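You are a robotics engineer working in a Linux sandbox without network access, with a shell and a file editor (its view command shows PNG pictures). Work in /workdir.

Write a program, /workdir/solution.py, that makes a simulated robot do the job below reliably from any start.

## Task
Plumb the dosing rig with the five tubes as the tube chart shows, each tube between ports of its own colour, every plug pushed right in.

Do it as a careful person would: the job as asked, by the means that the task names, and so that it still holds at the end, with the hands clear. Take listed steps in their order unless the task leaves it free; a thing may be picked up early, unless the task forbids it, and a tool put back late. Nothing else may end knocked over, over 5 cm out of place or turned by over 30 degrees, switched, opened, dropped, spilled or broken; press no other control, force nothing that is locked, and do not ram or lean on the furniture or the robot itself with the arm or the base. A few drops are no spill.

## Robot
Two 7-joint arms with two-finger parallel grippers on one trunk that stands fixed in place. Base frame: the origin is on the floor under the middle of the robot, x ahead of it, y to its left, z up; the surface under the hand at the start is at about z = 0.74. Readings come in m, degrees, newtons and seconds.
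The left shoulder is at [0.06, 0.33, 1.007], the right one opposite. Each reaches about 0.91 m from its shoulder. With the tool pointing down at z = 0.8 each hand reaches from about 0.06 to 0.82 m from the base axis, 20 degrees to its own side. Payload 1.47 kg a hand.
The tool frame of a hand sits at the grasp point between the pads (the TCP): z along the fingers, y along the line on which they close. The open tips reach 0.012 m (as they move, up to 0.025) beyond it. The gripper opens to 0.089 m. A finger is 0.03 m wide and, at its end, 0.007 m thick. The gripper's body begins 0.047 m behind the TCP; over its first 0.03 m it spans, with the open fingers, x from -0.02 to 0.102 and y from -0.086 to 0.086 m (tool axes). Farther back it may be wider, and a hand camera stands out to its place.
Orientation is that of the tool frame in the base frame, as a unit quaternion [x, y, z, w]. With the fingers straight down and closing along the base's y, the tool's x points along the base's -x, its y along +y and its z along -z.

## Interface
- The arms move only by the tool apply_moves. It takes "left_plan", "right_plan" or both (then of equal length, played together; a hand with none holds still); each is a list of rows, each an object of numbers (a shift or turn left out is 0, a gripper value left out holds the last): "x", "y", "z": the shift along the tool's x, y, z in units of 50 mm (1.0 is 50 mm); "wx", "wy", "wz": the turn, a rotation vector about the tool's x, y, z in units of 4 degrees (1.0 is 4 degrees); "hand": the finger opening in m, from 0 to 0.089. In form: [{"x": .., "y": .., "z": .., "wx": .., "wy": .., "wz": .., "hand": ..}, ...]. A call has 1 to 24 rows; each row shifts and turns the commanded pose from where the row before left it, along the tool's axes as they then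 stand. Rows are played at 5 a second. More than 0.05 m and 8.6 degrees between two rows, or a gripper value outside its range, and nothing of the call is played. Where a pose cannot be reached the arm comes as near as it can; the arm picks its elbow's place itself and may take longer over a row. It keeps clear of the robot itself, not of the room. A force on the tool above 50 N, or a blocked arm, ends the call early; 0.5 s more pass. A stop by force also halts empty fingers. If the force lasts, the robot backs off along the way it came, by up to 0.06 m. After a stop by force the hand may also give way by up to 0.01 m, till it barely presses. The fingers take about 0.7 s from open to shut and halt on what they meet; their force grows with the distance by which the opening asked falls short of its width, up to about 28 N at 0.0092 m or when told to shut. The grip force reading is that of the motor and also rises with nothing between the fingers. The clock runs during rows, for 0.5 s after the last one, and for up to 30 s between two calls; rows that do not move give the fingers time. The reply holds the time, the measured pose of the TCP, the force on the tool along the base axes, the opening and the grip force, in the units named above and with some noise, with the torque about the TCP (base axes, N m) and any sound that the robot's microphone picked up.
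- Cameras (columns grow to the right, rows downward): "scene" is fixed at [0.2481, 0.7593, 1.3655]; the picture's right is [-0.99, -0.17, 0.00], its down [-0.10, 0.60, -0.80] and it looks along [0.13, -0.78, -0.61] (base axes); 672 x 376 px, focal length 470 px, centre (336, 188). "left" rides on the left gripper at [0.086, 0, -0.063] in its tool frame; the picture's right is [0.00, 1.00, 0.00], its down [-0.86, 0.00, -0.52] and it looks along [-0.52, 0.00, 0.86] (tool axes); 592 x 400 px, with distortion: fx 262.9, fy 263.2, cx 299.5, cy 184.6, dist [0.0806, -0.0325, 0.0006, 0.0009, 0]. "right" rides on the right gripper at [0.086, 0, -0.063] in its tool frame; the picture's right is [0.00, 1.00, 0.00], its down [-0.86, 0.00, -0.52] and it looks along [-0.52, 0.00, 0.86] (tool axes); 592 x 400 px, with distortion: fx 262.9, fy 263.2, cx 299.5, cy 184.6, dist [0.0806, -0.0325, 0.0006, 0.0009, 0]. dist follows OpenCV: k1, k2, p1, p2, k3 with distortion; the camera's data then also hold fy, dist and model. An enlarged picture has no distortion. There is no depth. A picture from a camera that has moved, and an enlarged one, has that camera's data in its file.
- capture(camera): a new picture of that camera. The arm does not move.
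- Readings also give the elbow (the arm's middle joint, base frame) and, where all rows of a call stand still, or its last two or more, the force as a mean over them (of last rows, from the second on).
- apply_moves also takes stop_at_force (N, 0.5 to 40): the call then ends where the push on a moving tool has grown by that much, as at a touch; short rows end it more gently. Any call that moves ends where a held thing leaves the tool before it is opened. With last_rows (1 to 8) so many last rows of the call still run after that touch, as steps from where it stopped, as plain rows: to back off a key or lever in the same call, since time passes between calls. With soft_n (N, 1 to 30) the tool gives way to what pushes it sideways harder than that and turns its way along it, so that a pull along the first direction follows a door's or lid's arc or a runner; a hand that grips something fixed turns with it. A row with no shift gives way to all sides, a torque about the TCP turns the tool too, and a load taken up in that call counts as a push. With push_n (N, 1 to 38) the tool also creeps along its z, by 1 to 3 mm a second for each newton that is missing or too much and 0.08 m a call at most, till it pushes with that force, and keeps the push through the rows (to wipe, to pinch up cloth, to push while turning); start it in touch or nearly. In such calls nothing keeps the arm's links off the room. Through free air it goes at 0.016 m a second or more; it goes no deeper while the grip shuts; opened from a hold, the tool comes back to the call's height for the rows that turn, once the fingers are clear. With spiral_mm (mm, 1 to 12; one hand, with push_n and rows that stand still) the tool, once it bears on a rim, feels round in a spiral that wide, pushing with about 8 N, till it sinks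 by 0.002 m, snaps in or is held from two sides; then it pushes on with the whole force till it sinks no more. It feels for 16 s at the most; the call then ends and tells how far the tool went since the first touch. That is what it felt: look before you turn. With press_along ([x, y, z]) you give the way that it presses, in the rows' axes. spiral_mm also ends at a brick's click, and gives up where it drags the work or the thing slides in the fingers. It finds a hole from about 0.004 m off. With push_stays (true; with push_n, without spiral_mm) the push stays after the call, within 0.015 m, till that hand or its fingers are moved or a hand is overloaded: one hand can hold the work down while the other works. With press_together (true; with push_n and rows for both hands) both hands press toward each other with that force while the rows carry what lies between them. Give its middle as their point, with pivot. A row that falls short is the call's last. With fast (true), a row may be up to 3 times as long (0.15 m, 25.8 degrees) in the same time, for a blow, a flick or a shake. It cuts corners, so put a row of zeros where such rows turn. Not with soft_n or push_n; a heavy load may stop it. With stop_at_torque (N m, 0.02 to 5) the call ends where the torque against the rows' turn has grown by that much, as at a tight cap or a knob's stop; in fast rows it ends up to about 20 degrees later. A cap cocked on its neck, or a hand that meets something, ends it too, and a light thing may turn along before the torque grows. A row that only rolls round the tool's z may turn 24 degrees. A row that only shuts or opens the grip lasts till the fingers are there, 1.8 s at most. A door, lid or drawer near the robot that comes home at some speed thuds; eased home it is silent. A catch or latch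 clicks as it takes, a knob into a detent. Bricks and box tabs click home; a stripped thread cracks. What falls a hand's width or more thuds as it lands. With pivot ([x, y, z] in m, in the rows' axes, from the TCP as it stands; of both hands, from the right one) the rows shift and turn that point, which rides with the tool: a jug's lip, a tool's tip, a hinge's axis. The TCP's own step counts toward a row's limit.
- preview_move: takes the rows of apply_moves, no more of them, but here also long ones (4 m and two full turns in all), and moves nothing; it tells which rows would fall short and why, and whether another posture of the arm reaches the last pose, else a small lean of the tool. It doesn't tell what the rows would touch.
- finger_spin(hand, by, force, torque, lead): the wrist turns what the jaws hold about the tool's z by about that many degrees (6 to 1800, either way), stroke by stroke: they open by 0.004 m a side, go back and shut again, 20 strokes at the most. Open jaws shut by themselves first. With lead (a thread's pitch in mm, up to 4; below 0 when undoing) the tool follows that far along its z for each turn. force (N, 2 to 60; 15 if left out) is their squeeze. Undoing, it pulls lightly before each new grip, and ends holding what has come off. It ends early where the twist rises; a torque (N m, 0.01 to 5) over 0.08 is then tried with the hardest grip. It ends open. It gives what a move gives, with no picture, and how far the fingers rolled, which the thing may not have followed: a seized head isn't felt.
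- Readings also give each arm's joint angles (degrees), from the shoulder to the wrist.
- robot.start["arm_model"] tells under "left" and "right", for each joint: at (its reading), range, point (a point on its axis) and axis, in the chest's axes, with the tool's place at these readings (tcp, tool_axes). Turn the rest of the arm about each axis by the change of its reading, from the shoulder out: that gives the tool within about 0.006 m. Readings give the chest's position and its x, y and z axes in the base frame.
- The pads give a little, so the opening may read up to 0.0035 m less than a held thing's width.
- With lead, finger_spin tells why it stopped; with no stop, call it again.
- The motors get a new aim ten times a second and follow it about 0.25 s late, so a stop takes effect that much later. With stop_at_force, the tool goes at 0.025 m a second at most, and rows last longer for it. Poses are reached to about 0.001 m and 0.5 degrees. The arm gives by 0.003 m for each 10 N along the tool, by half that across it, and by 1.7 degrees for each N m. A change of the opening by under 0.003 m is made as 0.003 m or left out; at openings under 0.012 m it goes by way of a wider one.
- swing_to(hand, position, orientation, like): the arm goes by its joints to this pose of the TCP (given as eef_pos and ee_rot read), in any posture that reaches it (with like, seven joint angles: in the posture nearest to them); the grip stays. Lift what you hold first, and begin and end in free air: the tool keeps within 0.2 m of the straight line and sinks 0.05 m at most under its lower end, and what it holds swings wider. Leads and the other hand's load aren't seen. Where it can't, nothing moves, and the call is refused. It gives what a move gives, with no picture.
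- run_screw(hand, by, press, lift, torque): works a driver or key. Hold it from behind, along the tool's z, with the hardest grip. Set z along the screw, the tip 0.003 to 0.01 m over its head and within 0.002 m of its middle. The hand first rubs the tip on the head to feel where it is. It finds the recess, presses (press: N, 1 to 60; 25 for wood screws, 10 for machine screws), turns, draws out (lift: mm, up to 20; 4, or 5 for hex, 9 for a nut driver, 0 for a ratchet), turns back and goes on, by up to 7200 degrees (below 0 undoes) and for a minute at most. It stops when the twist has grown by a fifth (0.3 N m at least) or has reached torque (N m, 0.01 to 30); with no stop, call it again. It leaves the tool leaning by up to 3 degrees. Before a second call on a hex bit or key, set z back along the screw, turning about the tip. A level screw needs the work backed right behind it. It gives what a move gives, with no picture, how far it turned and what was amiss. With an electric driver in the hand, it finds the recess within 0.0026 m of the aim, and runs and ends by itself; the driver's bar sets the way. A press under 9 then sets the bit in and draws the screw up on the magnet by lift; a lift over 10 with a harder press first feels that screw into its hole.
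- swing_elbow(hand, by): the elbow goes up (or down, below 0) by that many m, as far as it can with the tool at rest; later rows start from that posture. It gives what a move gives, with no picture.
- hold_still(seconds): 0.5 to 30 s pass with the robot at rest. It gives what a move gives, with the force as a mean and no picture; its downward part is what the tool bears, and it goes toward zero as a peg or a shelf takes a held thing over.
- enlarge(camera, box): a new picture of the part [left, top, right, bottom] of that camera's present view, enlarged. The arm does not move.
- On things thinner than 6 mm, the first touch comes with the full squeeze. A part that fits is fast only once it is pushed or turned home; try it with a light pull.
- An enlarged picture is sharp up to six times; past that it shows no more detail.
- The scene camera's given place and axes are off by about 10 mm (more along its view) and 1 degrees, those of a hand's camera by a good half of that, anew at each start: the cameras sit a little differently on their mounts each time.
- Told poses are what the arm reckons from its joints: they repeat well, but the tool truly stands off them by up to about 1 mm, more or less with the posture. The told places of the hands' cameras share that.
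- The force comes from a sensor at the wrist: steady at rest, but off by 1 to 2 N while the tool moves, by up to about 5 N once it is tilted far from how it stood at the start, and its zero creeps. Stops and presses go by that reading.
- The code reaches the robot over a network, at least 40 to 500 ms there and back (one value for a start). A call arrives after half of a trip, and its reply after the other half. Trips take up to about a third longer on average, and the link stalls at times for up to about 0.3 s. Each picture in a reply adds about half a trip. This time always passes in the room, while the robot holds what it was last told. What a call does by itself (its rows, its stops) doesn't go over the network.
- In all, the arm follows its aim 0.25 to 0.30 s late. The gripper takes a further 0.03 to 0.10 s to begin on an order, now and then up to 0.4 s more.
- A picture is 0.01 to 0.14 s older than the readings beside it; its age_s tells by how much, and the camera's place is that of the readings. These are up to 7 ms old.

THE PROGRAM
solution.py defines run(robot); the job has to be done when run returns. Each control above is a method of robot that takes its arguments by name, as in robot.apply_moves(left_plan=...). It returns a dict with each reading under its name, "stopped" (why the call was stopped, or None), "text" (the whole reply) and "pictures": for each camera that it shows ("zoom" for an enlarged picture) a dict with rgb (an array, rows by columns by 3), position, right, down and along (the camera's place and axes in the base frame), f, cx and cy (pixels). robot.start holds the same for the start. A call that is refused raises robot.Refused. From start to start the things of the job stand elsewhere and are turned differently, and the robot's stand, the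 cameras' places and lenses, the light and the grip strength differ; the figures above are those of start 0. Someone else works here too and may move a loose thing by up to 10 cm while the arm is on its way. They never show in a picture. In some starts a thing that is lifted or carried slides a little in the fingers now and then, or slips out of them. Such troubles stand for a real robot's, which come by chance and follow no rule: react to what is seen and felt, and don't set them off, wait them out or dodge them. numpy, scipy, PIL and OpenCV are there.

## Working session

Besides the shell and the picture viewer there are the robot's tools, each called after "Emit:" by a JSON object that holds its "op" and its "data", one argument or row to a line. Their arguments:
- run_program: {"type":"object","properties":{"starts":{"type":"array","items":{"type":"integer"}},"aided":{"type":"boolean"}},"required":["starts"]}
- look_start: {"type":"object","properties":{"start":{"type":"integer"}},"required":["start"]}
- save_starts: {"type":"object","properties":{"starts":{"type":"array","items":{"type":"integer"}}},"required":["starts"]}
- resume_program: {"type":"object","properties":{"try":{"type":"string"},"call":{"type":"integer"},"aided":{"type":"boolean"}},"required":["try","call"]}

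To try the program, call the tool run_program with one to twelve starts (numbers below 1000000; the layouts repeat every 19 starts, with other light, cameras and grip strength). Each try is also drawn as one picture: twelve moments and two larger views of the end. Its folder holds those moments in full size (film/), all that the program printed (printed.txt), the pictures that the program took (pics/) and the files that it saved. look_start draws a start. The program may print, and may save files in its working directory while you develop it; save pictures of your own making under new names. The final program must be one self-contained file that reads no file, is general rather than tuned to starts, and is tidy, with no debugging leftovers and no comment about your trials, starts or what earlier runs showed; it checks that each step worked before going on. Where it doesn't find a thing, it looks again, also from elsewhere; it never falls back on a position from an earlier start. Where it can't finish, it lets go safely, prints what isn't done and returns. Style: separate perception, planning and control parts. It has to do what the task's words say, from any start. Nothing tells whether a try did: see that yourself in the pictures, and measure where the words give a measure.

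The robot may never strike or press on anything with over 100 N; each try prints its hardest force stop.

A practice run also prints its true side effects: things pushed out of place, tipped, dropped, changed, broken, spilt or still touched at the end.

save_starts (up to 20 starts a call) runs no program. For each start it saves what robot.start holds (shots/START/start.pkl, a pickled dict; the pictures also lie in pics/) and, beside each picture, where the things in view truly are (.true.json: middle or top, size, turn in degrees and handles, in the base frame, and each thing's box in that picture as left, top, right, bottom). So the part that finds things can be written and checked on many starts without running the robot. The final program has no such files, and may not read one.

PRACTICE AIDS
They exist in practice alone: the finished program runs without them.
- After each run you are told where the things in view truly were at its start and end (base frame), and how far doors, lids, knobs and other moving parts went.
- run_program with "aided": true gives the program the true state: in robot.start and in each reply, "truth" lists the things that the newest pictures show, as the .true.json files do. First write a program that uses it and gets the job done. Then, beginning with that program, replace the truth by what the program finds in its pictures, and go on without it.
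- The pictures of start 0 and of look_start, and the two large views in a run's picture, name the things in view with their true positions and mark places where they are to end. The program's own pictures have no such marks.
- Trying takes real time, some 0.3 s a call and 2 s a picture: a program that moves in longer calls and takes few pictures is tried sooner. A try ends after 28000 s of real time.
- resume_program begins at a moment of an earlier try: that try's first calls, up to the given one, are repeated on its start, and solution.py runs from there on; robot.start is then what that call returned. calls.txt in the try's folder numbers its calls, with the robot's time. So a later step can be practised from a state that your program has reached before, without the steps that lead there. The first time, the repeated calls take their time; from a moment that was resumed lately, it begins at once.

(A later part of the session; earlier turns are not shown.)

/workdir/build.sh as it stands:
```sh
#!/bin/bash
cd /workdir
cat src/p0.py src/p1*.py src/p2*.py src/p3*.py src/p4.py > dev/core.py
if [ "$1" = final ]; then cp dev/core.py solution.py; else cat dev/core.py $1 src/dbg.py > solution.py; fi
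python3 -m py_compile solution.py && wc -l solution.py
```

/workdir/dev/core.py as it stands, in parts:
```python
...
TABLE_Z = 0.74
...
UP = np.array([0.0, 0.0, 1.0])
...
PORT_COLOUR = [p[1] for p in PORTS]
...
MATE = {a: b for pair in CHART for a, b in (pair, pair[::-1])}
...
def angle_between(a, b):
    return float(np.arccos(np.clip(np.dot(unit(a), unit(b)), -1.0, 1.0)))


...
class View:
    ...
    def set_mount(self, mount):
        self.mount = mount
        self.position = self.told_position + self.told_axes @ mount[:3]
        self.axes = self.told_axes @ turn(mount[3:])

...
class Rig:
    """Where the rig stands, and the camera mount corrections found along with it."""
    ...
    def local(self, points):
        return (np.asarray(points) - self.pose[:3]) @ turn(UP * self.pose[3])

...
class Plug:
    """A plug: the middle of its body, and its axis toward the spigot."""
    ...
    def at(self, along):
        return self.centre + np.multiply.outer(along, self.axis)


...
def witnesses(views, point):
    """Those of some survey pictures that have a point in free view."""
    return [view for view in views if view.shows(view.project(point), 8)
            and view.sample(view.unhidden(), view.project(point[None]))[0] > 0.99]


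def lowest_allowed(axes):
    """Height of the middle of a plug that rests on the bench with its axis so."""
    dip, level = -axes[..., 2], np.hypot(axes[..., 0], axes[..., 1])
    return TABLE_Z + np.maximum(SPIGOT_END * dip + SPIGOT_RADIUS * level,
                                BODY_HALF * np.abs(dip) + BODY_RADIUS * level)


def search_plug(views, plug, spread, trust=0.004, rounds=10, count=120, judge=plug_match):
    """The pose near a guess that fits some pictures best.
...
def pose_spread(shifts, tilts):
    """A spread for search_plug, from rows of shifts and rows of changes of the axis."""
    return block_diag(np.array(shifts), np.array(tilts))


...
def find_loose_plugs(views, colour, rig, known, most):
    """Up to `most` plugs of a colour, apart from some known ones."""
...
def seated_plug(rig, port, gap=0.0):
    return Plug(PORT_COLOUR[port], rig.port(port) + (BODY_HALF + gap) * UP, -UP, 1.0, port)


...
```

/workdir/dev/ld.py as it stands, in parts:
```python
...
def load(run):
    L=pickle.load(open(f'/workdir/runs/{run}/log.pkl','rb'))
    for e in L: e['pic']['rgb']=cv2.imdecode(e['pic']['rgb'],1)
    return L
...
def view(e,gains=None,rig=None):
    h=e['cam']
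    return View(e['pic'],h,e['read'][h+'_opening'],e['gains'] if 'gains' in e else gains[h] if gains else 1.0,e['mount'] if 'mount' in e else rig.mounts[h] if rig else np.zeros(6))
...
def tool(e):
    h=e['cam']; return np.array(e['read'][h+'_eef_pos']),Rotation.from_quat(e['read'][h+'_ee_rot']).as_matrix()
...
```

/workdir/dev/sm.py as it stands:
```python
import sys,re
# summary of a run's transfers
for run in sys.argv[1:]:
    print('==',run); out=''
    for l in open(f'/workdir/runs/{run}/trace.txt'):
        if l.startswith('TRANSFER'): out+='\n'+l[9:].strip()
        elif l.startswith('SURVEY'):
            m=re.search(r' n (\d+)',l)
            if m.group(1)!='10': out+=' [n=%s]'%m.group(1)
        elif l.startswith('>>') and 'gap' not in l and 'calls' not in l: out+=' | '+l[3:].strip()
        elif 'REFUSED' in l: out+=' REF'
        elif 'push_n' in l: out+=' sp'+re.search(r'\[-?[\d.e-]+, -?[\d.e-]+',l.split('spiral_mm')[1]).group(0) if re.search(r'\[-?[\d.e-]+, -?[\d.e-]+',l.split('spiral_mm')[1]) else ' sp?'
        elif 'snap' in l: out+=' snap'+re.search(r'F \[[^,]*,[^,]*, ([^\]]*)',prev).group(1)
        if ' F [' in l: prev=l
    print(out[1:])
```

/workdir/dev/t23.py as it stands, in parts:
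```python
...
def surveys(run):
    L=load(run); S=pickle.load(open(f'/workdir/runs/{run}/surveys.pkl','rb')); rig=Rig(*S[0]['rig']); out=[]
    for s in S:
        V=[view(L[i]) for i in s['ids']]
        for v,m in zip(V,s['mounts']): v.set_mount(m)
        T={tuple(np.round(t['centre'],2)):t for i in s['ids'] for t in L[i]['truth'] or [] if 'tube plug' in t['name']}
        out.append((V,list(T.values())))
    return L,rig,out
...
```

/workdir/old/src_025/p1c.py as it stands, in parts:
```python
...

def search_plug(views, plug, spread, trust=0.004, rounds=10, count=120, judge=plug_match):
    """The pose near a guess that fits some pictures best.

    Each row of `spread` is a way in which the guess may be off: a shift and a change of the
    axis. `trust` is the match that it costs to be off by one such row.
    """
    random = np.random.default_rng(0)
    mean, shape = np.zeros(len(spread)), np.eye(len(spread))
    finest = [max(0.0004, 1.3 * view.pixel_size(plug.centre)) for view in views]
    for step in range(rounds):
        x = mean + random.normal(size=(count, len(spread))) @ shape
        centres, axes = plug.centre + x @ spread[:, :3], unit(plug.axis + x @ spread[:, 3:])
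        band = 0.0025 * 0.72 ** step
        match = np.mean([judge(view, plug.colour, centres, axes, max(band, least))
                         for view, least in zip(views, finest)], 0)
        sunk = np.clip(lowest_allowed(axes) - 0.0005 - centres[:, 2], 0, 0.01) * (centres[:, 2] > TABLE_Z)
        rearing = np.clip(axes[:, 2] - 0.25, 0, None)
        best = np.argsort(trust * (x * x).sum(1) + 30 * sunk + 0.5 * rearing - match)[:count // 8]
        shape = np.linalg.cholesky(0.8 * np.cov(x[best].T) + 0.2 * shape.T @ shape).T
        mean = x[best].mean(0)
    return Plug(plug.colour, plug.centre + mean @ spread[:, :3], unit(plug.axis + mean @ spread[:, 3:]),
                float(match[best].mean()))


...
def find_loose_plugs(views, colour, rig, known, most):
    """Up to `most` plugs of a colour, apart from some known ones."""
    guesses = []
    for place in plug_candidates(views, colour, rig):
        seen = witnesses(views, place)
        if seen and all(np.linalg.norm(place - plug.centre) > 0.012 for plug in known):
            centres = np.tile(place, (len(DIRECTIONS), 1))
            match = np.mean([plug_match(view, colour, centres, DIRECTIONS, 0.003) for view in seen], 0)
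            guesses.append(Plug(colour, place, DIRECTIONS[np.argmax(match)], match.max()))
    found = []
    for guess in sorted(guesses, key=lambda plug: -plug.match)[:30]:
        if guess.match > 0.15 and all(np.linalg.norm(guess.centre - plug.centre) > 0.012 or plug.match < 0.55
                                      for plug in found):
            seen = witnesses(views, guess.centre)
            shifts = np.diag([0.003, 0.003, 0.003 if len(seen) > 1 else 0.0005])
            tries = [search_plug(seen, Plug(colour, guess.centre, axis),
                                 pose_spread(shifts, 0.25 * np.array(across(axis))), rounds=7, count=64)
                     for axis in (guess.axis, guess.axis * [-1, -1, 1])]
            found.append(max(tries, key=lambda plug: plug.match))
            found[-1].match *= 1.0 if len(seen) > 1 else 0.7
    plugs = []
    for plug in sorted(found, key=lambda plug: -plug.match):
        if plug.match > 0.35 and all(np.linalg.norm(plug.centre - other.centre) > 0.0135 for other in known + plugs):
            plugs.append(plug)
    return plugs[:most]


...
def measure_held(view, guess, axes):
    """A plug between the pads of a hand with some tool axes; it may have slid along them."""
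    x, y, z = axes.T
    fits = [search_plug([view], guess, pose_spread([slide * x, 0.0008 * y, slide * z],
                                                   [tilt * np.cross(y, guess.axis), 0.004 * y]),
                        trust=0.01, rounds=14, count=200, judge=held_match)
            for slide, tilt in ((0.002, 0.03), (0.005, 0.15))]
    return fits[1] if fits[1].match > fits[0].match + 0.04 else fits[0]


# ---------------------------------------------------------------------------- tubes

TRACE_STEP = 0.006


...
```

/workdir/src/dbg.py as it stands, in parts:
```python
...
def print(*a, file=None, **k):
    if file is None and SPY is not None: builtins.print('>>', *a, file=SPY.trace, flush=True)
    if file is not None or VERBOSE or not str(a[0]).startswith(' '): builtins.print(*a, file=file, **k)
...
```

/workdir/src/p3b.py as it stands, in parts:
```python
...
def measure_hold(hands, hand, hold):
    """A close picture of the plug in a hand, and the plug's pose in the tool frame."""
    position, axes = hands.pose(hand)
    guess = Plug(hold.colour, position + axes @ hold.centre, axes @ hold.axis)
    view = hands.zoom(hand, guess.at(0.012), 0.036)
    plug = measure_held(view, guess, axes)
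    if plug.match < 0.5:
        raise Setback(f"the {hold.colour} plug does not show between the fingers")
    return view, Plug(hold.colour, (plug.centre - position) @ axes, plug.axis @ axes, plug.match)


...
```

```bash
cd /workdir/dev && cat > t57.py <<'E'
import re,glob
bad=0;n=0
for f in sorted(glob.glob('/workdir/runs/02[456]*/trace.txt')):
    txt=open(f).read().split('\n'); 
    for i,l in enumerate(txt):
        if l.startswith('SURVEY'):
            P=[]
            for m in txt[i+1:i+11]:
                g=re.search(r'port (\w+) -> (\w+) ([\d.-]+)',m)
                if not g: break
                P.append(g.groups())
            for port,j,s in P:
                if port!='None' and j!='None' and P[int(j)][0]!='None':
                    n+=1
                    if {int(port),int(P[int(j)][0])} not in ({0,2},{1,3},{4,6},{5,7},{8,9}): bad+=1; print(f.split('/')[-2],l[:10],port,P[int(j)][0],s)
print(n,bad)
E
python3 t57.py | tail; python3 sm.py 026_start29 026_start31 026_start32 026_start36 026_start22 | grep -e "==" -e "|" | cut -c1-220
```

```text
1796 0
== 026_start29
l g [-0.1   0.24  0.02] dip 4 -> 0 cost 1.4 grip 0.0 sl 84 d8.6 o34 az -24 (0, 0) | setback: the green plug is not where it was seen
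r g [-0.1   0.24  0.03] dip 5 -> 0 cost 1.0 grip 0.3 sl 84 d8.6 o34 az -12 (0, 0) | setback: the green plug is not where it was seen
l b [-0.1  -0.27  0.02] dip 29 -> 7 cost 0.8 grip 0.0 sl 80 d9.6 o34 az 0 (0, 0) sp[-0.0003, -0.0005 snap16.4 | all ten plugs are home
== 026_start31
l y [-0.1  -0.4   0.02] dip 26 -> 9 cost 0.7 grip 0.0 sl 84 d8.6 o34 az 0 (0, 0) | setback: the fingers did not get down beside the yellow plug
r b [-0.07 -0.06  0.02] dip 37 -> 3 cost 0.5 grip 0.0 sl 84 d8.6 o34 az 0 (0, 0) sp[-0.0004, 0.0006 snap17.4 | all ten plugs are home
== 026_start32
r g [-0.12  0.24  0.02] dip 29 -> 0 cost 0.7 grip 0.1 sl 84 d8.6 o34 az -12 (0, 0) | setback: the fingers did not get down beside the green plug
r y [-0.09 -0.41  0.02] dip 29 -> 9 cost 1.1 grip 0.0 sl 84 d8.6 o34 az 12 (0, 0) sp[0.0, 0.0005 snap14.1 | all ten plugs are home
== 026_start36
r y [-0.11 -0.04  0.01] dip -5 -> 9 cost 3.4 grip 0.3 sl 84 d4.9 o34 az -50 (0, 1) | setback: the plug slipped out of the fingers
r g [-0.08  0.26  0.02] dip 25 -> 0 cost 0.6 grip 0.0 sl 84 d8.6 o34 az -12 (0, 0) | setback: the green plug does not show between the fingers
l b [-0.06 -0.26  0.02] dip 32 -> 7 cost 0.7 grip 0.0 sl 80 d9.6 o34 az 0 (0, 0) sp[-0.0005, -0.0001 snap21.8 | all ten plugs are home
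== 026_start22
l y [-0.08 -0.04  0.01] dip -3 -> 9 cost 4.7 grip 2.1 sl 84 d4.4 o25 az 0 (1, 1) sp[-0.0003, 0.0 | press [9] snap14.6
l y [-0.07 -0.12  0.02] dip 27 -> 8 cost 0.5 grip 0.0 sl 80 d9.6 o34 az -12 (0, 0) sp[-0.0001, -0.0003 snap18.7 | all ten plugs are home
```

```bash
cd /workdir && show(){ awk -v p="$2" 'index($0,p){f=1} f{print; if(/setback/) exit}' runs/$1/trace.txt | cut -c1-175 | tail -$3; echo; }; grep -B11 "TRANSFER l g \[-0.1   0.24" runs/026_start29/trace.txt | grep -e "0.24" | cut -c1-150; show 026_start29 "TRANSFER l g [-0.1   0.24" 4; show 026_start29 "TRANSFER r g [-0.1   0.24" 4; show 026_start31 "TRANSFER l y [-0.1  -0.4 " 8; show 026_start32 "TRANSFER r g [-0.12  0.24" 8; show 026_start36 "TRANSFER r y [-0.11 -0.04" 7;  show 026_start36 "TRANSFER r g [-0.08  0.26" 16
```

```text
      gree [-0.101  0.245  0.023] [-0.94  0.34 -0.08] m0.55 err [ 7.  2. -8.] port None -> 2 0.31
      yell [ 0.006 -0.29   0.093] [-0. -0. -1.] m1.00 err [-0. -0.  0.] port 9 -> 9 0.24
      yell [ 0.014 -0.2    0.053] [-0. -0. -1.] m1.00 err [ 0. -0.  0.] port 8 -> 8 0.24
TRANSFER l g [-0.1   0.24  0.02] dip 4 -> 0 cost 1.4 grip 0.0 sl 84 d8.6 o34 az -24 (0, 0)
391 apply l t 733.2 w879+0.6 [0.4858, 0.3487, 0.8333] q [-7, 7, 1, 132, 10, 47, -34] F [0.3, 0.2, 0.2] o 0.0345  
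392 enlarge {'camera': 'left', 'box': [231, 138, 399, 251]} view 75
     fit m0.24 moved [1.6 3.7 0.3] 14.0 deg axis [-0.825  0.531 -0.195] truth [ 5.  -2.2 -7.5]
>> setback: the green plug is not where it was seen

408 apply r t 767.8 w906+0.4 [0.4741, 0.3152, 0.8346] q [52, 59, 9, 55, -2, 49, 74] F [-0.5, -0.8, 0.2] o 0.0336  
409 enlarge {'camera': 'right', 'box': [204, 135, 387, 259]} view 80
     fit m0.31 moved [ 4.  -0.3 -2.5] 8.6 deg axis [-0.907  0.347 -0.237] truth [ 3.2  3.5 -7.3]
>> setback: the green plug is not where it was seen

277 enlarge {'camera': 'left', 'box': [208, 129, 397, 256]} view 57
     fit m0.71 moved [ 1.5 -0.  -1.7] 6.6 deg axis [-0.438 -0.727 -0.529] truth [-0.5 -0.8 -0.6]
278 apply l t 617.5 w728+0.8 [0.3647, -0.2696, 0.8186] q [72, 72, -9, 29, -10, 92, 124] F [-0.1, -0.3, 0.5] o 0.034  ['left hand out of reach, approached as far as the arm can
279 enlarge {'camera': 'left', 'box': [209, 135, 403, 266]} view 58
     fit m0.69 moved [-0.2  0.  -0.1] 0.1 deg axis [-0.438 -0.728 -0.528] truth [-0.3 -0.8 -0.5]
280 apply l t 619.5 w730+0.9 [0.3708, -0.261, 0.7871] q [72, 81, -12, 17, -10, 96, 127] F [-0.2, -0.4, 0.7] o 0.034  
281 apply l t 620.6 w730+0.5 [0.3707, -0.2612, 0.7876] q [72, 81, -12, 17, -10, 96, 127] F [-0.1, -0.3, 0.5] o 0.034 {'stop_at_force': 3} ['left hand out of reach, approached 
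>> setback: the fingers did not get down beside the yellow plug

288 enlarge {'camera': 'right', 'box': [199, 129, 386, 255]} view 58
     fit m0.50 moved [ 2.1 -0.4 -1.6] 11.7 deg axis [-0.566  0.527 -0.634] truth [ 1.9 -0.7 -0.5]
289 apply r t 572.4 w684+1.2 [0.4368, 0.336, 0.7951] q [72, 74, -6, 36, -36, 65, 119] F [-0.1, -0.2, 0.1] o 0.0339  
290 enlarge {'camera': 'right', 'box': [179, 150, 405, 303]} view 59
     fit m0.61 moved [ 0.8 -0.5 -0.4] 4.1 deg axis [-0.517  0.515 -0.684] truth [ 0.9 -0.1 -0. ]
291 apply r t 573.8 w686+1.0 [0.4397, 0.3359, 0.7906] q [73, 85, -9, 20, -35, 72, 117] F [-0.4, -0.3, 0.9] o 0.0339  
292 apply r t 575.3 w687+1.4 [0.4445, 0.3331, 0.7826] q [73, 85, -11, 21, -33, 70, 117] F [-0.3, -0.2, 0.7] o 0.0339 {'stop_at_force': 3} ['right hand out of reach, approached
>> setback: the fingers did not get down beside the green plug

220 apply r t 445.2 w564+0.8 [0.3743, -0.0316, 0.7834] q [36, 15, 9, 132, -9, 39, -29] F [-0.1, -0.3, 0.2] o 0.034  
221 apply r t 447.8 w565+1.6 [0.3749, -0.0334, 0.7658] q [36, 17, 8, 132, -10, 36, -29] F [-0.2, -0.1, 0.8] o 0.034 {'stop_at_force': 3} ["stopped in row 7 (right hand): touch
222 apply r t 448.7 w567+0.5 [0.375, -0.0332, 0.7671] q [36, 17, 9, 132, -10, 37, -29] F [-0.1, 0.1, -0.2] o 0.034  
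223 apply r t 449.9 w567+1.1 [0.375, -0.0332, 0.7671] q [36, 17, 9, 132, -10, 37, -29] F [0.0, 0.0, -0.2] o 0.0148  
224 apply r t 451.2 w568+2.2 [0.3747, -0.0343, 0.7926] q [35, 13, 9, 132, -9, 40, -30] F [0.0, 0.0, -0.3] o 0.0148  
225 swing r t 452.8 w570+2.4 [0.3722, -0.0154, 0.8859] q [37, 7, 11, 122, -8, 60, -28] F [0.2, -0.2, 0.7] o 0.004  ['heard: thud', 'stopped (right hand): the held thing left t
>> setback: the plug slipped out of the fingers

404 enlarge {'camera': 'right', 'box': [172, 207, 396, 359]} view 83
     fit m0.45 moved [-3.9 -1.6 -0.3] 1.1 deg axis [-0.019 -0.007 -1.   ] truth [ 8.   3.2 -5.4]
     fit m0.53 moved [-6.6 -2.4  2. ] 6.2 deg axis [-0.106 -0.025 -0.994] truth [11.   4.  -7.7]
     ring [ 1.9 -1.9  0. ]
405 apply r t 813.2 w960+2.3 [0.4689, 0.2032, 0.8511] q [53, 46, 18, 106, -128, 83, 150] F [1.6, 2.3, 0.1] o 0.0148  
406 enlarge {'camera': 'right', 'box': [165, 217, 405, 379]} view 84
     fit m0.43 moved [-0.9 -0.2  0.5] 0.4 deg axis [-0.007 -0.001 -1.   ] truth [13.7  4.7 -7.1]
     fit m0.46 moved [-4.5 -1.   3.4] 3.9 deg axis [-0.067 -0.014 -0.998] truth [ 17.5   5.5 -10. ]
407 apply r t 815.2 w964+2.1 [0.4689, 0.2026, 0.8704] q [53, 44, 18, 108, -127, 82, 148] F [1.7, 2.1, 0.2] o 0.0148 {'stop_at_force': 5} 
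408 swing r t 816.6 w966+2.4 [0.4238, 0.205, 0.8832] q [40, 31, 31, 113, -114, 58, 153] F [1.4, 1.7, -0.5] o 0.0148  
409 swing r t 818.1 w968+2.7 [0.4017, 0.2168, 0.8814] q [39, 29, 29, 108, -83, 42, 146] F [1.2, 1.5, -0.7] o 0.0148  
410 swing r t 819.6 w971+2.5 [0.3899, 0.2321, 0.8668] q [43, 32, 25, 100, -55, 41, 130] F [1.0, 0.8, -0.7] o 0.0148  
411 swing r t 821.2 w973+3.2 [0.392, 0.2519, 0.8245] q [55, 48, 17, 73, -38, 63, 118] F [1.0, 0.4, -0.3] o 0.0148  
412 swing r t 822.4 w977+1.6 [0.3982, 0.2552, 0.8083] q [57, 56, 16, 60, -35, 72, 114] F [1.1, 0.4, -0.2] o 0.0148  
413 apply r t 824.9 w978+3.9 [0.3983, 0.2552, 0.7839] q [57, 58, 16, 61, -35, 70, 116] F [1.1, 0.5, 0.3] o 0.0148 {'stop_at_force': 3} ["stopped in row 7 (right hand): touch l
>> setback: the green plug does not show between the fingers
```

```bash
cd /workdir/dev && cat t14.py; grep -h -A2 "enlarge" ../runs/02[56]*/trace.txt | grep -B1 -A0 "ring" >/dev/null; python3 - <<'E'
import re,glob,numpy as np
M=[]
for f in sorted(glob.glob('/workdir/runs/02[56]*/trace.txt')):
    L=open(f).read().split('\n')
    for i,l in enumerate(L[:-2]):
        if 'enlarge' in l and 'fit m' in L[i+1] and 'fit m' in L[i+2]:
            g=[re.search(r'fit m([\d.]+).*truth \[([^\]]*)\]',x) for x in L[i+1:i+3]]
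            if not all(g): continue
            m=[float(x.group(1)) for x in g]; k=1 if m[1]>m[0]+0.04 else 0
            e=np.array(g[k].group(2).split(),float); M.append((m[k],np.linalg.norm(e),f.split('/')[-2],l.split()[-1],k))
print(len(M)); print([(m,round(e,1),r[2:],v,k) for m,e,r,v,k in sorted(M)[:12]]); print([(m,round(e,1),r[2:],v,k) for m,e,r,v,k in sorted(M,key=lambda x:-x[1])[:12]]); print(np.percentile([m[0] for m in M],[1,5,25,50]))
E
```

```text
from ld import *
L=load(sys.argv[1]); idx=[int(i) for i in sys.argv[2].split(',')]; x0,x1=map(int,sys.argv[3].split(',')) if len(sys.argv)>3 else (0,592)
nc=int(sys.argv[4]) if len(sys.argv)>4 else 5; S=float(sys.argv[5]) if len(sys.argv)>5 else 1
ims=[]
for i in idx:
    im=L[i]['pic']['rgb'][:,x0:x1,::-1]; im=cv2.resize(im,None,fx=S,fy=S,interpolation=cv2.INTER_CUBIC if S>1 else cv2.INTER_AREA).copy(); cv2.putText(im,str(i),(5,18),0,0.6,(0,0,255),2); ims.append(im)
H=max(i.shape[0] for i in ims); W=max(i.shape[1] for i in ims)
ims=[np.pad(i,((0,H-i.shape[0]),(0,W-i.shape[1]),(0,0))) for i in ims]
while len(ims)%nc: ims.append(ims[0]*0)
cv2.imwrite('/workdir/dev/v.png',np.vstack([np.hstack(ims[i:i+nc]) for i in range(0,len(ims),nc)]))
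457
[(0.43, np.float64(16.1), '6_start36', '84', 0), (0.53, np.float64(14.0), '6_start36', '83', 1), (0.61, np.float64(1.3), '6_start33', '48', 0), (0.62, np.float64(0.8), '6_start36', '23', 0), (0.63, np.float64(1.2), '6_start36', '24', 0), (0.64, np.float64(0.6), '6_start52', '48', 0), (0.66, np.float64(0.9), '5_start20', '87', 0), (0.67, np.float64(1.2), '6_start27', '60', 0), (0.67, np.float64(1.6), '6_start33', '47', 0), (0.67, np.float64(3.8), '6_start33', '72', 0), (0.68, np.float64(1.0), '6_start31', '24', 0), (0.68, np.float64(2.1), '5_start20', '106', 0)]
[(0.43, np.float64(16.1), '6_start36', '84', 0), (0.53, np.float64(14.0), '6_start36', '83', 1), (0.78, np.float64(4.9), '6_start30', '81', 0), (0.76, np.float64(4.8), '6_start30', '62', 0), (0.89, np.float64(4.8), '6_start30', '34', 0), (0.78, np.float64(4.7), '6_start30', '61', 0), (0.81, np.float64(4.6), '6_start30', '52', 0), (0.86, np.float64(4.6), '6_start37', '51', 0), (0.8, np.float64(4.4), '5_start20', '70', 0), (0.85, np.float64(4.2), '5_start37', '15', 0), (0.85, np.float64(4.2), '6_start30', '16', 0), (0.85, np.float64(4.2), '6_start30', '17', 0)]
[0.6356 0.72   0.79   0.83  ]
```

```bash
cd /workdir/dev && python3 t14.py 026_start36 83,84,23 60,560 3 1
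```

```text
(no output)
```

View /workdir/dev/v.png

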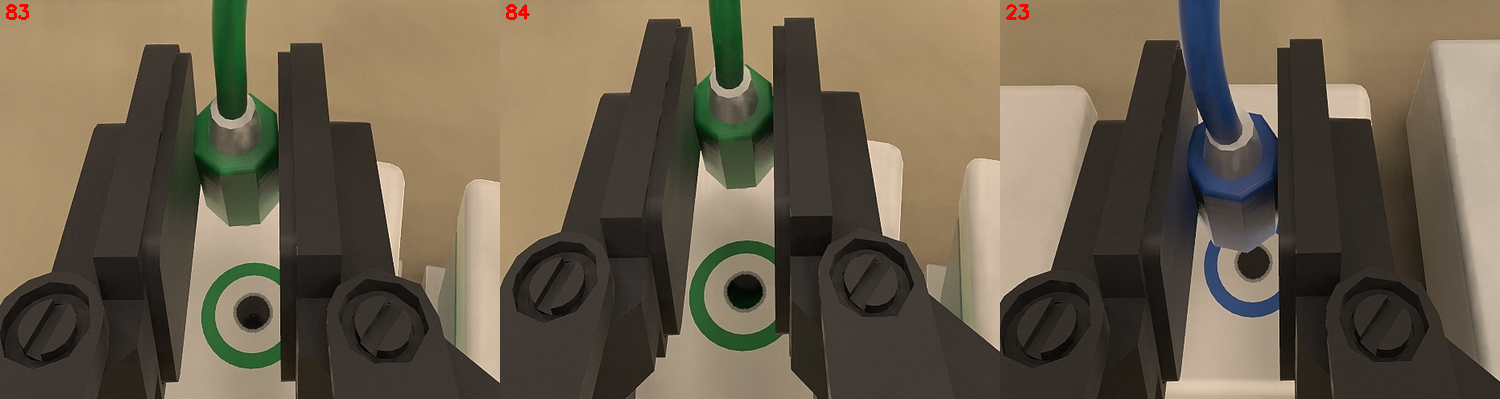

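```bash
cd /workdir/dev && cat > t58.py <<'E'
from ld import *
L=load('026_start36')
def multi(view,guess,axes):
    x,y,z=axes.T
    def fit(start,slide,tilt,rounds=14,count=200):
        return search_plug([view],start,pose_spread([slide*x,0.0008*y,slide*z],[tilt*np.cross(y,guess.axis),0.004*y]),trust=0.01,rounds=rounds,count=count,judge=held_match)
    out=[]
    for a,b in itertools.product((-0.006,0,0.006),repeat=2):
        out.append((a,b,fit(Plug(guess.colour,guess.centre+a*x+b*z,guess.axis),0.003,0.1)))
    return out
for i in (83,):
    e=L[i]; v=view(e); p,R=tool(e); col,c0,a0,c1,a1,m=e['fit']
    t=min([np.array(t['centre']) for t in e['truth'] if t['name']==col+' tube plug'],key=lambda c:np.linalg.norm(c-c0))
    print([ (t['tilt'],t['centre']) for t in e['truth'] if t['name']==col+' tube plug'])
    t0=time.process_time()
    for a,b,f in multi(v,Plug(col,c0,a0),R): print(a,b,'%.2f'%f.match,((t-f.at(0.003))*1e3).round(1),f.axis.round(2))
    print(time.process_time()-t0)
E
python3 t58.py; cat t41.py | head -40
```

```text
[(14, [0.483, 0.207, 0.852]), (1, [0.478, 0.058, 0.806]), (0, [0.478, -0.026, 0.806]), (1, [0.492, -0.125, 0.79])]
-0.006 -0.006 0.52 [10.8  3.9 -7.3] [-0.11 -0.03 -0.99]
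-0.006 0 0.43 [ 6.6  2.2 -2.3] [-0.06 -0.01 -1.  ]
-0.006 0.006 0.73 [-1.9  0.5  2.5] [ 0.2   0.04 -0.98]
0 -0.006 0.53 [11.1  4.  -7.9] [-0.1  -0.02 -0.99]
0 0 0.52 [10.8  3.9 -7.4] [-0.11 -0.03 -0.99]
0 0.006 0.72 [-1.2  0.6  1.4] [ 0.21  0.04 -0.98]
0.006 -0.006 0.53 [11.3  4.1 -8.1] [-0.1  -0.02 -1.  ]
0.006 0 0.64 [ 2.5  1.9 -4.8] [ 0.24  0.05 -0.97]
0.006 0.006 0.41 [ -3.4  -0.8 -13.4] [ 0.06  0.01 -1.  ]
0.4963227000000001
from t40 import *
def montage(fn,ks,nc=6,S=1.6):
    ims=[]
    for k in ks:
        v,R,g,t=prep(D[k]); f=fn(v,g,R,D[k]) if fn else None; im=big(v,S)
        if f: draw_plug(v,f,im,S)
        u=px(v,g.at(0.0),S); im=np.pad(im,((200,200),(200,200),(0,0)))[u[1]+50:u[1]+380,u[0]+80:u[0]+320].copy()
        cv2.putText(im,'%d'%k+(' m%.2f'%f.match if f else ''),(5,18),0,0.55,(0,0,255),2); ims.append(im)
    while len(ims)%nc: ims.append(ims[0]*0)
    cv2.imwrite('v.png',np.vstack([np.hstack(ims[i:i+nc]) for i in range(0,len(ims),nc)]))
if __name__=='__main__': montage(None,BAD+[268,0,1,120,121,240,361])
```

```bash
cd /workdir && python3 - <<'E'
def sub(f,a,b):
    s=open(f).read(); assert s.count(a)==1,(f,a,s.count(a)); open(f,'w').write(s.replace(a,b))
sub('src/p1c.py','''    x, y, z = axes.T
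    fits = [search_plug([view], guess, pose_spread([slide * x, 0.0008 * y, slide * z],
                                                   [tilt * np.cross(y, guess.axis), 0.004 * y]),
                        trust=0.01, rounds=14, count=200, judge=held_match)
            for slide, tilt in ((0.002, 0.03), (0.005, 0.15))]
    return fits[1] if fits[1].match > fits[0].match + 0.04 else fits[0]
''','''    x, y, z = axes.T

    def fit(shift, slide, tilt):
        spread = pose_spread([slide * x, 0.0008 * y, slide * z], [tilt * np.cross(y, guess.axis), 0.004 * y])
        return search_plug([view], Plug(guess.colour, guess.centre + shift, guess.axis), spread,
                           trust=0.01, rounds=14, count=200, judge=held_match)

    steady = fit(0.0, 0.002, 0.03)
    slid = max((fit(a * x + b * z, 0.003, 0.13) for a, b in itertools.product((-0.006, 0.0, 0.006), repeat=2)),
               key=lambda plug: plug.match)
    return slid if slid.match > steady.match + 0.05 else steady
''')
sub('src/p3b.py','if plug.match < 0.5:','if plug.match < 0.55:')
E
./build.sh dev/notes.py; cd dev; cat > t59.py <<'E'
from ld import *
import re
part=int(sys.argv[1]); R_=[]
for f in sorted(glob.glob('/workdir/runs/02[56]*/trace.txt'))[part::2]:
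    run=f.split('/')[-2]; T=open(f).read().split('\n'); L=None
    for i,l in enumerate(T[:-2]):
        if 'enlarge' in l and 'fit m' in T[i+1] and 'fit m' in T[i+2]:
            L=L or load(run); k=int(l.split()[-1]); e=L[k]; v=view(e); p,R=tool(e); col,c0,a0,*_=e['fit']
            t=min([t for t in e['truth'] if t['name']==col+' tube plug'],key=lambda t:np.linalg.norm(t['centre']-c0))
            g=Plug(col,c0,a0); x,y,z=R.T
            fit=lambda sh,sl,ti: search_plug([v],Plug(col,c0+sh,a0),pose_spread([sl*x,0.0008*y,sl*z],[ti*np.cross(y,a0),0.004*y]),trust=0.01,rounds=14,count=200,judge=held_match)
            s=fit(0.0,0.002,0.03); w=max((fit(a*x+b*z,0.003,0.13) for a,b in itertools.product((-0.006,0,0.006),repeat=2)),key=lambda p:p.match)
            er=lambda f:np.r_[((t['centre']-f.at(0.003))*1e3).round(1),round(np.degrees(angle_between(f.axis,-UP))),t['tilt']]
            if w.match>s.match+0.025: print(run,k,'%.2f %.2f'%(s.match,w.match),er(s),er(w),flush=True)
E
(python3 t59.py 0 > o0.txt & python3 t59.py 1 > o1.txt; wait); cat o0.txt o1.txt
```

```text
2120 solution.py
025_start24 27 0.78 0.88 [0.2 1.1 0.8 5.  6. ] [-1.4  1.1  2.7  5.   6. ]
025_start35 32 0.80 0.83 [-0.4  1.7  1.4  4.   3. ] [-1.   2.1  2.7  5.   3. ]
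026_start36 83 0.45 0.73 [ 8.   3.2 -5.4  1.  14. ] [-1.9  0.5  2.4 12.  14. ]
026_start36 84 0.43 0.49 [13.7  4.7 -7.1  0.  20. ] [ 19.5   5.9 -12.9   2.   20. ]
026_start52 62 0.68 0.71 [ 2.8 -0.4 -1.   0.   1. ] [2.3 1.  1.4 2.  1. ]
025_start23 23 0.77 0.81 [-0.8  1.3  1.1  2.   1. ] [-1.9  1.4  3.2  3.   1. ]
025_start37 14 0.67 0.85 [ 2.9  0.6 -1.7  4.   6. ] [0.2 1.7 3.5 8.  6. ]
025_start37 41 0.72 0.91 [ 3.1 -0.7 -3.9  6.   9. ] [-0.1 -0.8  1.1 11.   9. ]
026_start32 15 0.89 0.92 [ 0.5 -0.   0.7  4.   4. ] [0.2 0.1 1.4 5.  4. ]
026_start32 51 0.89 0.94 [0.9 0.2 1.2 4.  4. ] [ 0.7 -0.   2.   5.   4. ]
026_start34 60 0.82 0.85 [ 1.  -0.2  0.1  3.   4. ] [-0.7 -0.1  2.5  2.   4. ]
026_start37 14 0.79 0.84 [1.7 0.8 1.8 4.  4. ] [1.1 1.  3.  5.  4. ]
026_start37 41 0.82 0.91 [ 1.1 -0.7 -0.1  6.   5. ] [ 0.3 -0.8  1.6  8.   5. ]
```

```bash
cd /workdir/dev && cat > mkloose.py <<'E'
from st import *
# surveys with a half-fitted tube: views, rig, gaps, colour, truth
out=[]
for run in sorted(os.listdir('/workdir/runs')):
    if not run.startswith(('025','026')) or run=='025_start29': continue
    raw=pickle.load(open(f'/workdir/runs/{run}/log.pkl','rb')); S=pickle.load(open(f'/workdir/runs/{run}/surveys.pkl','rb'))
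    for k,s in enumerate(S):
        half=[p for p in s['gaps'] if MATE[p] not in s['gaps']]
        if not half or len(s['ids'])<4: continue
        out.append((run,k,s,[raw[i] for i in s['ids'][:4]],PORT_COLOUR[half[0]]))
pickle.dump(out,open('loose.pkl','wb')); print(len(out))
E
python3 mkloose.py; cat > t60.py <<'E'
from st import *
D=pickle.load(open('loose.pkl','rb'))
def prep(d):
    run,k,s,E,col=d; V=[]
    for e,m in zip(E,s['mounts']):
        e=dict(e,pic=dict(e['pic'],rgb=cv2.imdecode(e['pic']['rgb'],1))); v=view(e); v.set_mount(m); V.append(v)
    T={tuple(np.round(t['centre'],2)):t for e in E for t in e['truth'] if t['name']==col+' tube plug' and t['tilt']>10}
    return V,Rig(*s['rig']),list(T.values())
if __name__=='__main__':
  part=int(sys.argv[1]); errs=[]
  for j,d in list(enumerate(D))[part::2]:
    V,rig,T=prep(d); col=d[4]; known=[seated_plug(rig,p,g) for p,g in d[2]['gaps'].items() if PORT_COLOUR[p]==col]
    P=find_loose_plugs(V,col,rig,known,PORT_COLOUR.count(col)-len(known))
    for t in T:
        if t['tilt']>80: continue
        p=min(P,key=lambda p:np.linalg.norm(p.centre-t['centre'])); e=np.linalg.norm(p.at(0.003)-t['centre'])*1e3; a=abs(np.degrees(angle_between(p.axis,-UP))-t['tilt']); errs.append((e,a))
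        if e>5.5 or a>14: print(j,d[0],d[1],rig.local(p.centre).round(3),'m%.2f'%p.match,'err %.0f %.0f'%(e,a),'tilt',t['tilt'],'float %.0f'%(1e3*(p.centre[2]-lowest_allowed(p.axis))),len(witnesses(V,p.centre)))
  print(len(errs),np.percentile(errs,[50,90],axis=0).round(1).tolist())
E
time (python3 t60.py 0 > o0.txt & python3 t60.py 1 > o1.txt; wait); cat o0.txt o1.txt
```

```text
120
12 025_start21 4 [-0.064  0.221  0.022] m0.53 err 6 6 tilt 56 float 7 2
28 025_start25 5 [-0.124  0.224  0.025] m0.53 err 10 24 tilt 58 float 15 2
38 025_start28 3 [-0.107 -0.264  0.019] m0.43 err 7 14 tilt 58 float 8 3
44 025_start33 5 [-0.125  0.258  0.019] m0.38 err 5 16 tilt 58 float 9 2
68 026_start29 7 [-0.101  0.245  0.023] m0.55 err 10 27 tilt 58 float 14 2
72 026_start30 1 [-0.095 -0.271  0.018] m0.45 err 6 12 tilt 58 float 6 3
86 026_start32 6 [-0.122  0.241  0.022] m0.40 err 6 15 tilt 46 float 7 2
5 025_start20 1 [-0.247 -0.125  0.009] m0.55 err 113 48 tilt 50 float -0 3
11 025_start21 3 [-0.066  0.22   0.026] m0.45 err 13 22 tilt 56 float 16 2
21 025_start24 1 [-0.111  0.251  0.023] m0.46 err 10 23 tilt 58 float 14 2
37 025_start28 1 [-0.092  0.266  0.023] m0.49 err 10 20 tilt 56 float 13 2
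69 026_start29 8 [-0.101  0.244  0.026] m0.53 err 13 27 tilt 58 float 17 2
85 026_start32 5 [-0.121  0.242  0.022] m0.40 err 5 14 tilt 46 float 6 2
103 026_start36 9 [-0.086  0.26   0.02 ] m0.53 err 7 11 tilt 58 float 7 2
113 026_start52 7 [-0.124  0.241  0.022] m0.48 err 7 8 tilt 56 float 7 2
60 [[1.6, 2.4], [6.7, 11.2]]Traceback (most recent call last):
  File "/workdir/dev/t60.py", line 16, in <module>
    p=min(P,key=lambda p:np.linalg.norm(p.centre-t['centre'])); e=np.linalg.norm(p.at(0.003)-t['centre'])*1e3; a=abs(np.degrees(angle_between(p.axis,-UP))-t['tilt']); errs.append((e,a))
ValueError: min() iterable argument is empty

real	0m50.122s
user	1m38.159s
sys	0m0.538s
```

```bash
cd /workdir && python3 - <<'E'
def sub(f,a,b):
    s=open(f).read(); assert s.count(a)==1,(f,a,s.count(a)); open(f,'w').write(s.replace(a,b))
sub('src/p1c.py','rounds=10, count=120, judge=plug_match):','rounds=10, count=120, judge=plug_match, weight=0.0):')
sub('src/p1c.py','''    axis. `trust` is the match that it costs to be off by one such row.
''','''    axis. `trust` is the match that it costs to be off by one such row, and `weight` what it
    costs to hover over the bench.
''')
sub('src/p1c.py','''        sunk = np.clip(lowest_allowed(axes) - 0.0005 - centres[:, 2], 0, 0.01) * (centres[:, 2] > TABLE_Z)
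        rearing = np.clip(axes[:, 2] - 0.25, 0, None)
        best = np.argsort(trust * (x * x).sum(1) + 30 * sunk + 0.5 * rearing - match)[:count // 8]
''','''        height = centres[:, 2] - lowest_allowed(axes)
        unlikely = (30 * np.clip(-height - 0.0005, 0, 0.01) * (centres[:, 2] > TABLE_Z)
                    + weight * np.clip((height - 0.002) / 0.02, 0, 1) + 0.5 * np.clip(axes[:, 2] - 0.25, 0, None))
        best = np.argsort(trust * (x * x).sum(1) + unlikely - match)[:count // 8]
''')
sub('src/p1c.py','rounds=7, count=64)','rounds=7, count=64, weight=0.25)')
E
./build.sh dev/notes.py; cd dev; sed -i 's/        if t\[.tilt.\]>80: continue/        if t["tilt"]>80: continue\n        if not P: print(j,d[:2],"none"); continue/' t60.py;  (python3 t60.py 0 > o0.txt & python3 t60.py 1 > o1.txt; wait); cat o0.txt o1.txt
```

```text
2122 solution.py
86 026_start32 6 [-0.122  0.241  0.021] m0.39 err 6 14 tilt 46 float 5 2
88 ('026_start32', 10) none
96 026_start34 5 [-0.108  0.262  0.02 ] m0.44 err 6 1 tilt 58 float 3 2
102 026_start36 8 [-0.075  0.258  0.025] m0.45 err 7 3 tilt 48 float 6 2
59 [[1.4, 2.2], [4.4, 4.5]]
5 025_start20 1 [-0.247 -0.125  0.007] m0.59 err 114 40 tilt 50 float -0 3
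11 025_start21 3 [-0.063  0.219  0.023] m0.45 err 7 1 tilt 56 float 5 2
37 025_start28 1 [-0.089  0.264  0.022] m0.48 err 6 1 tilt 56 float 4 2
60 [[1.7, 2.1], [4.9, 3.9]]
```

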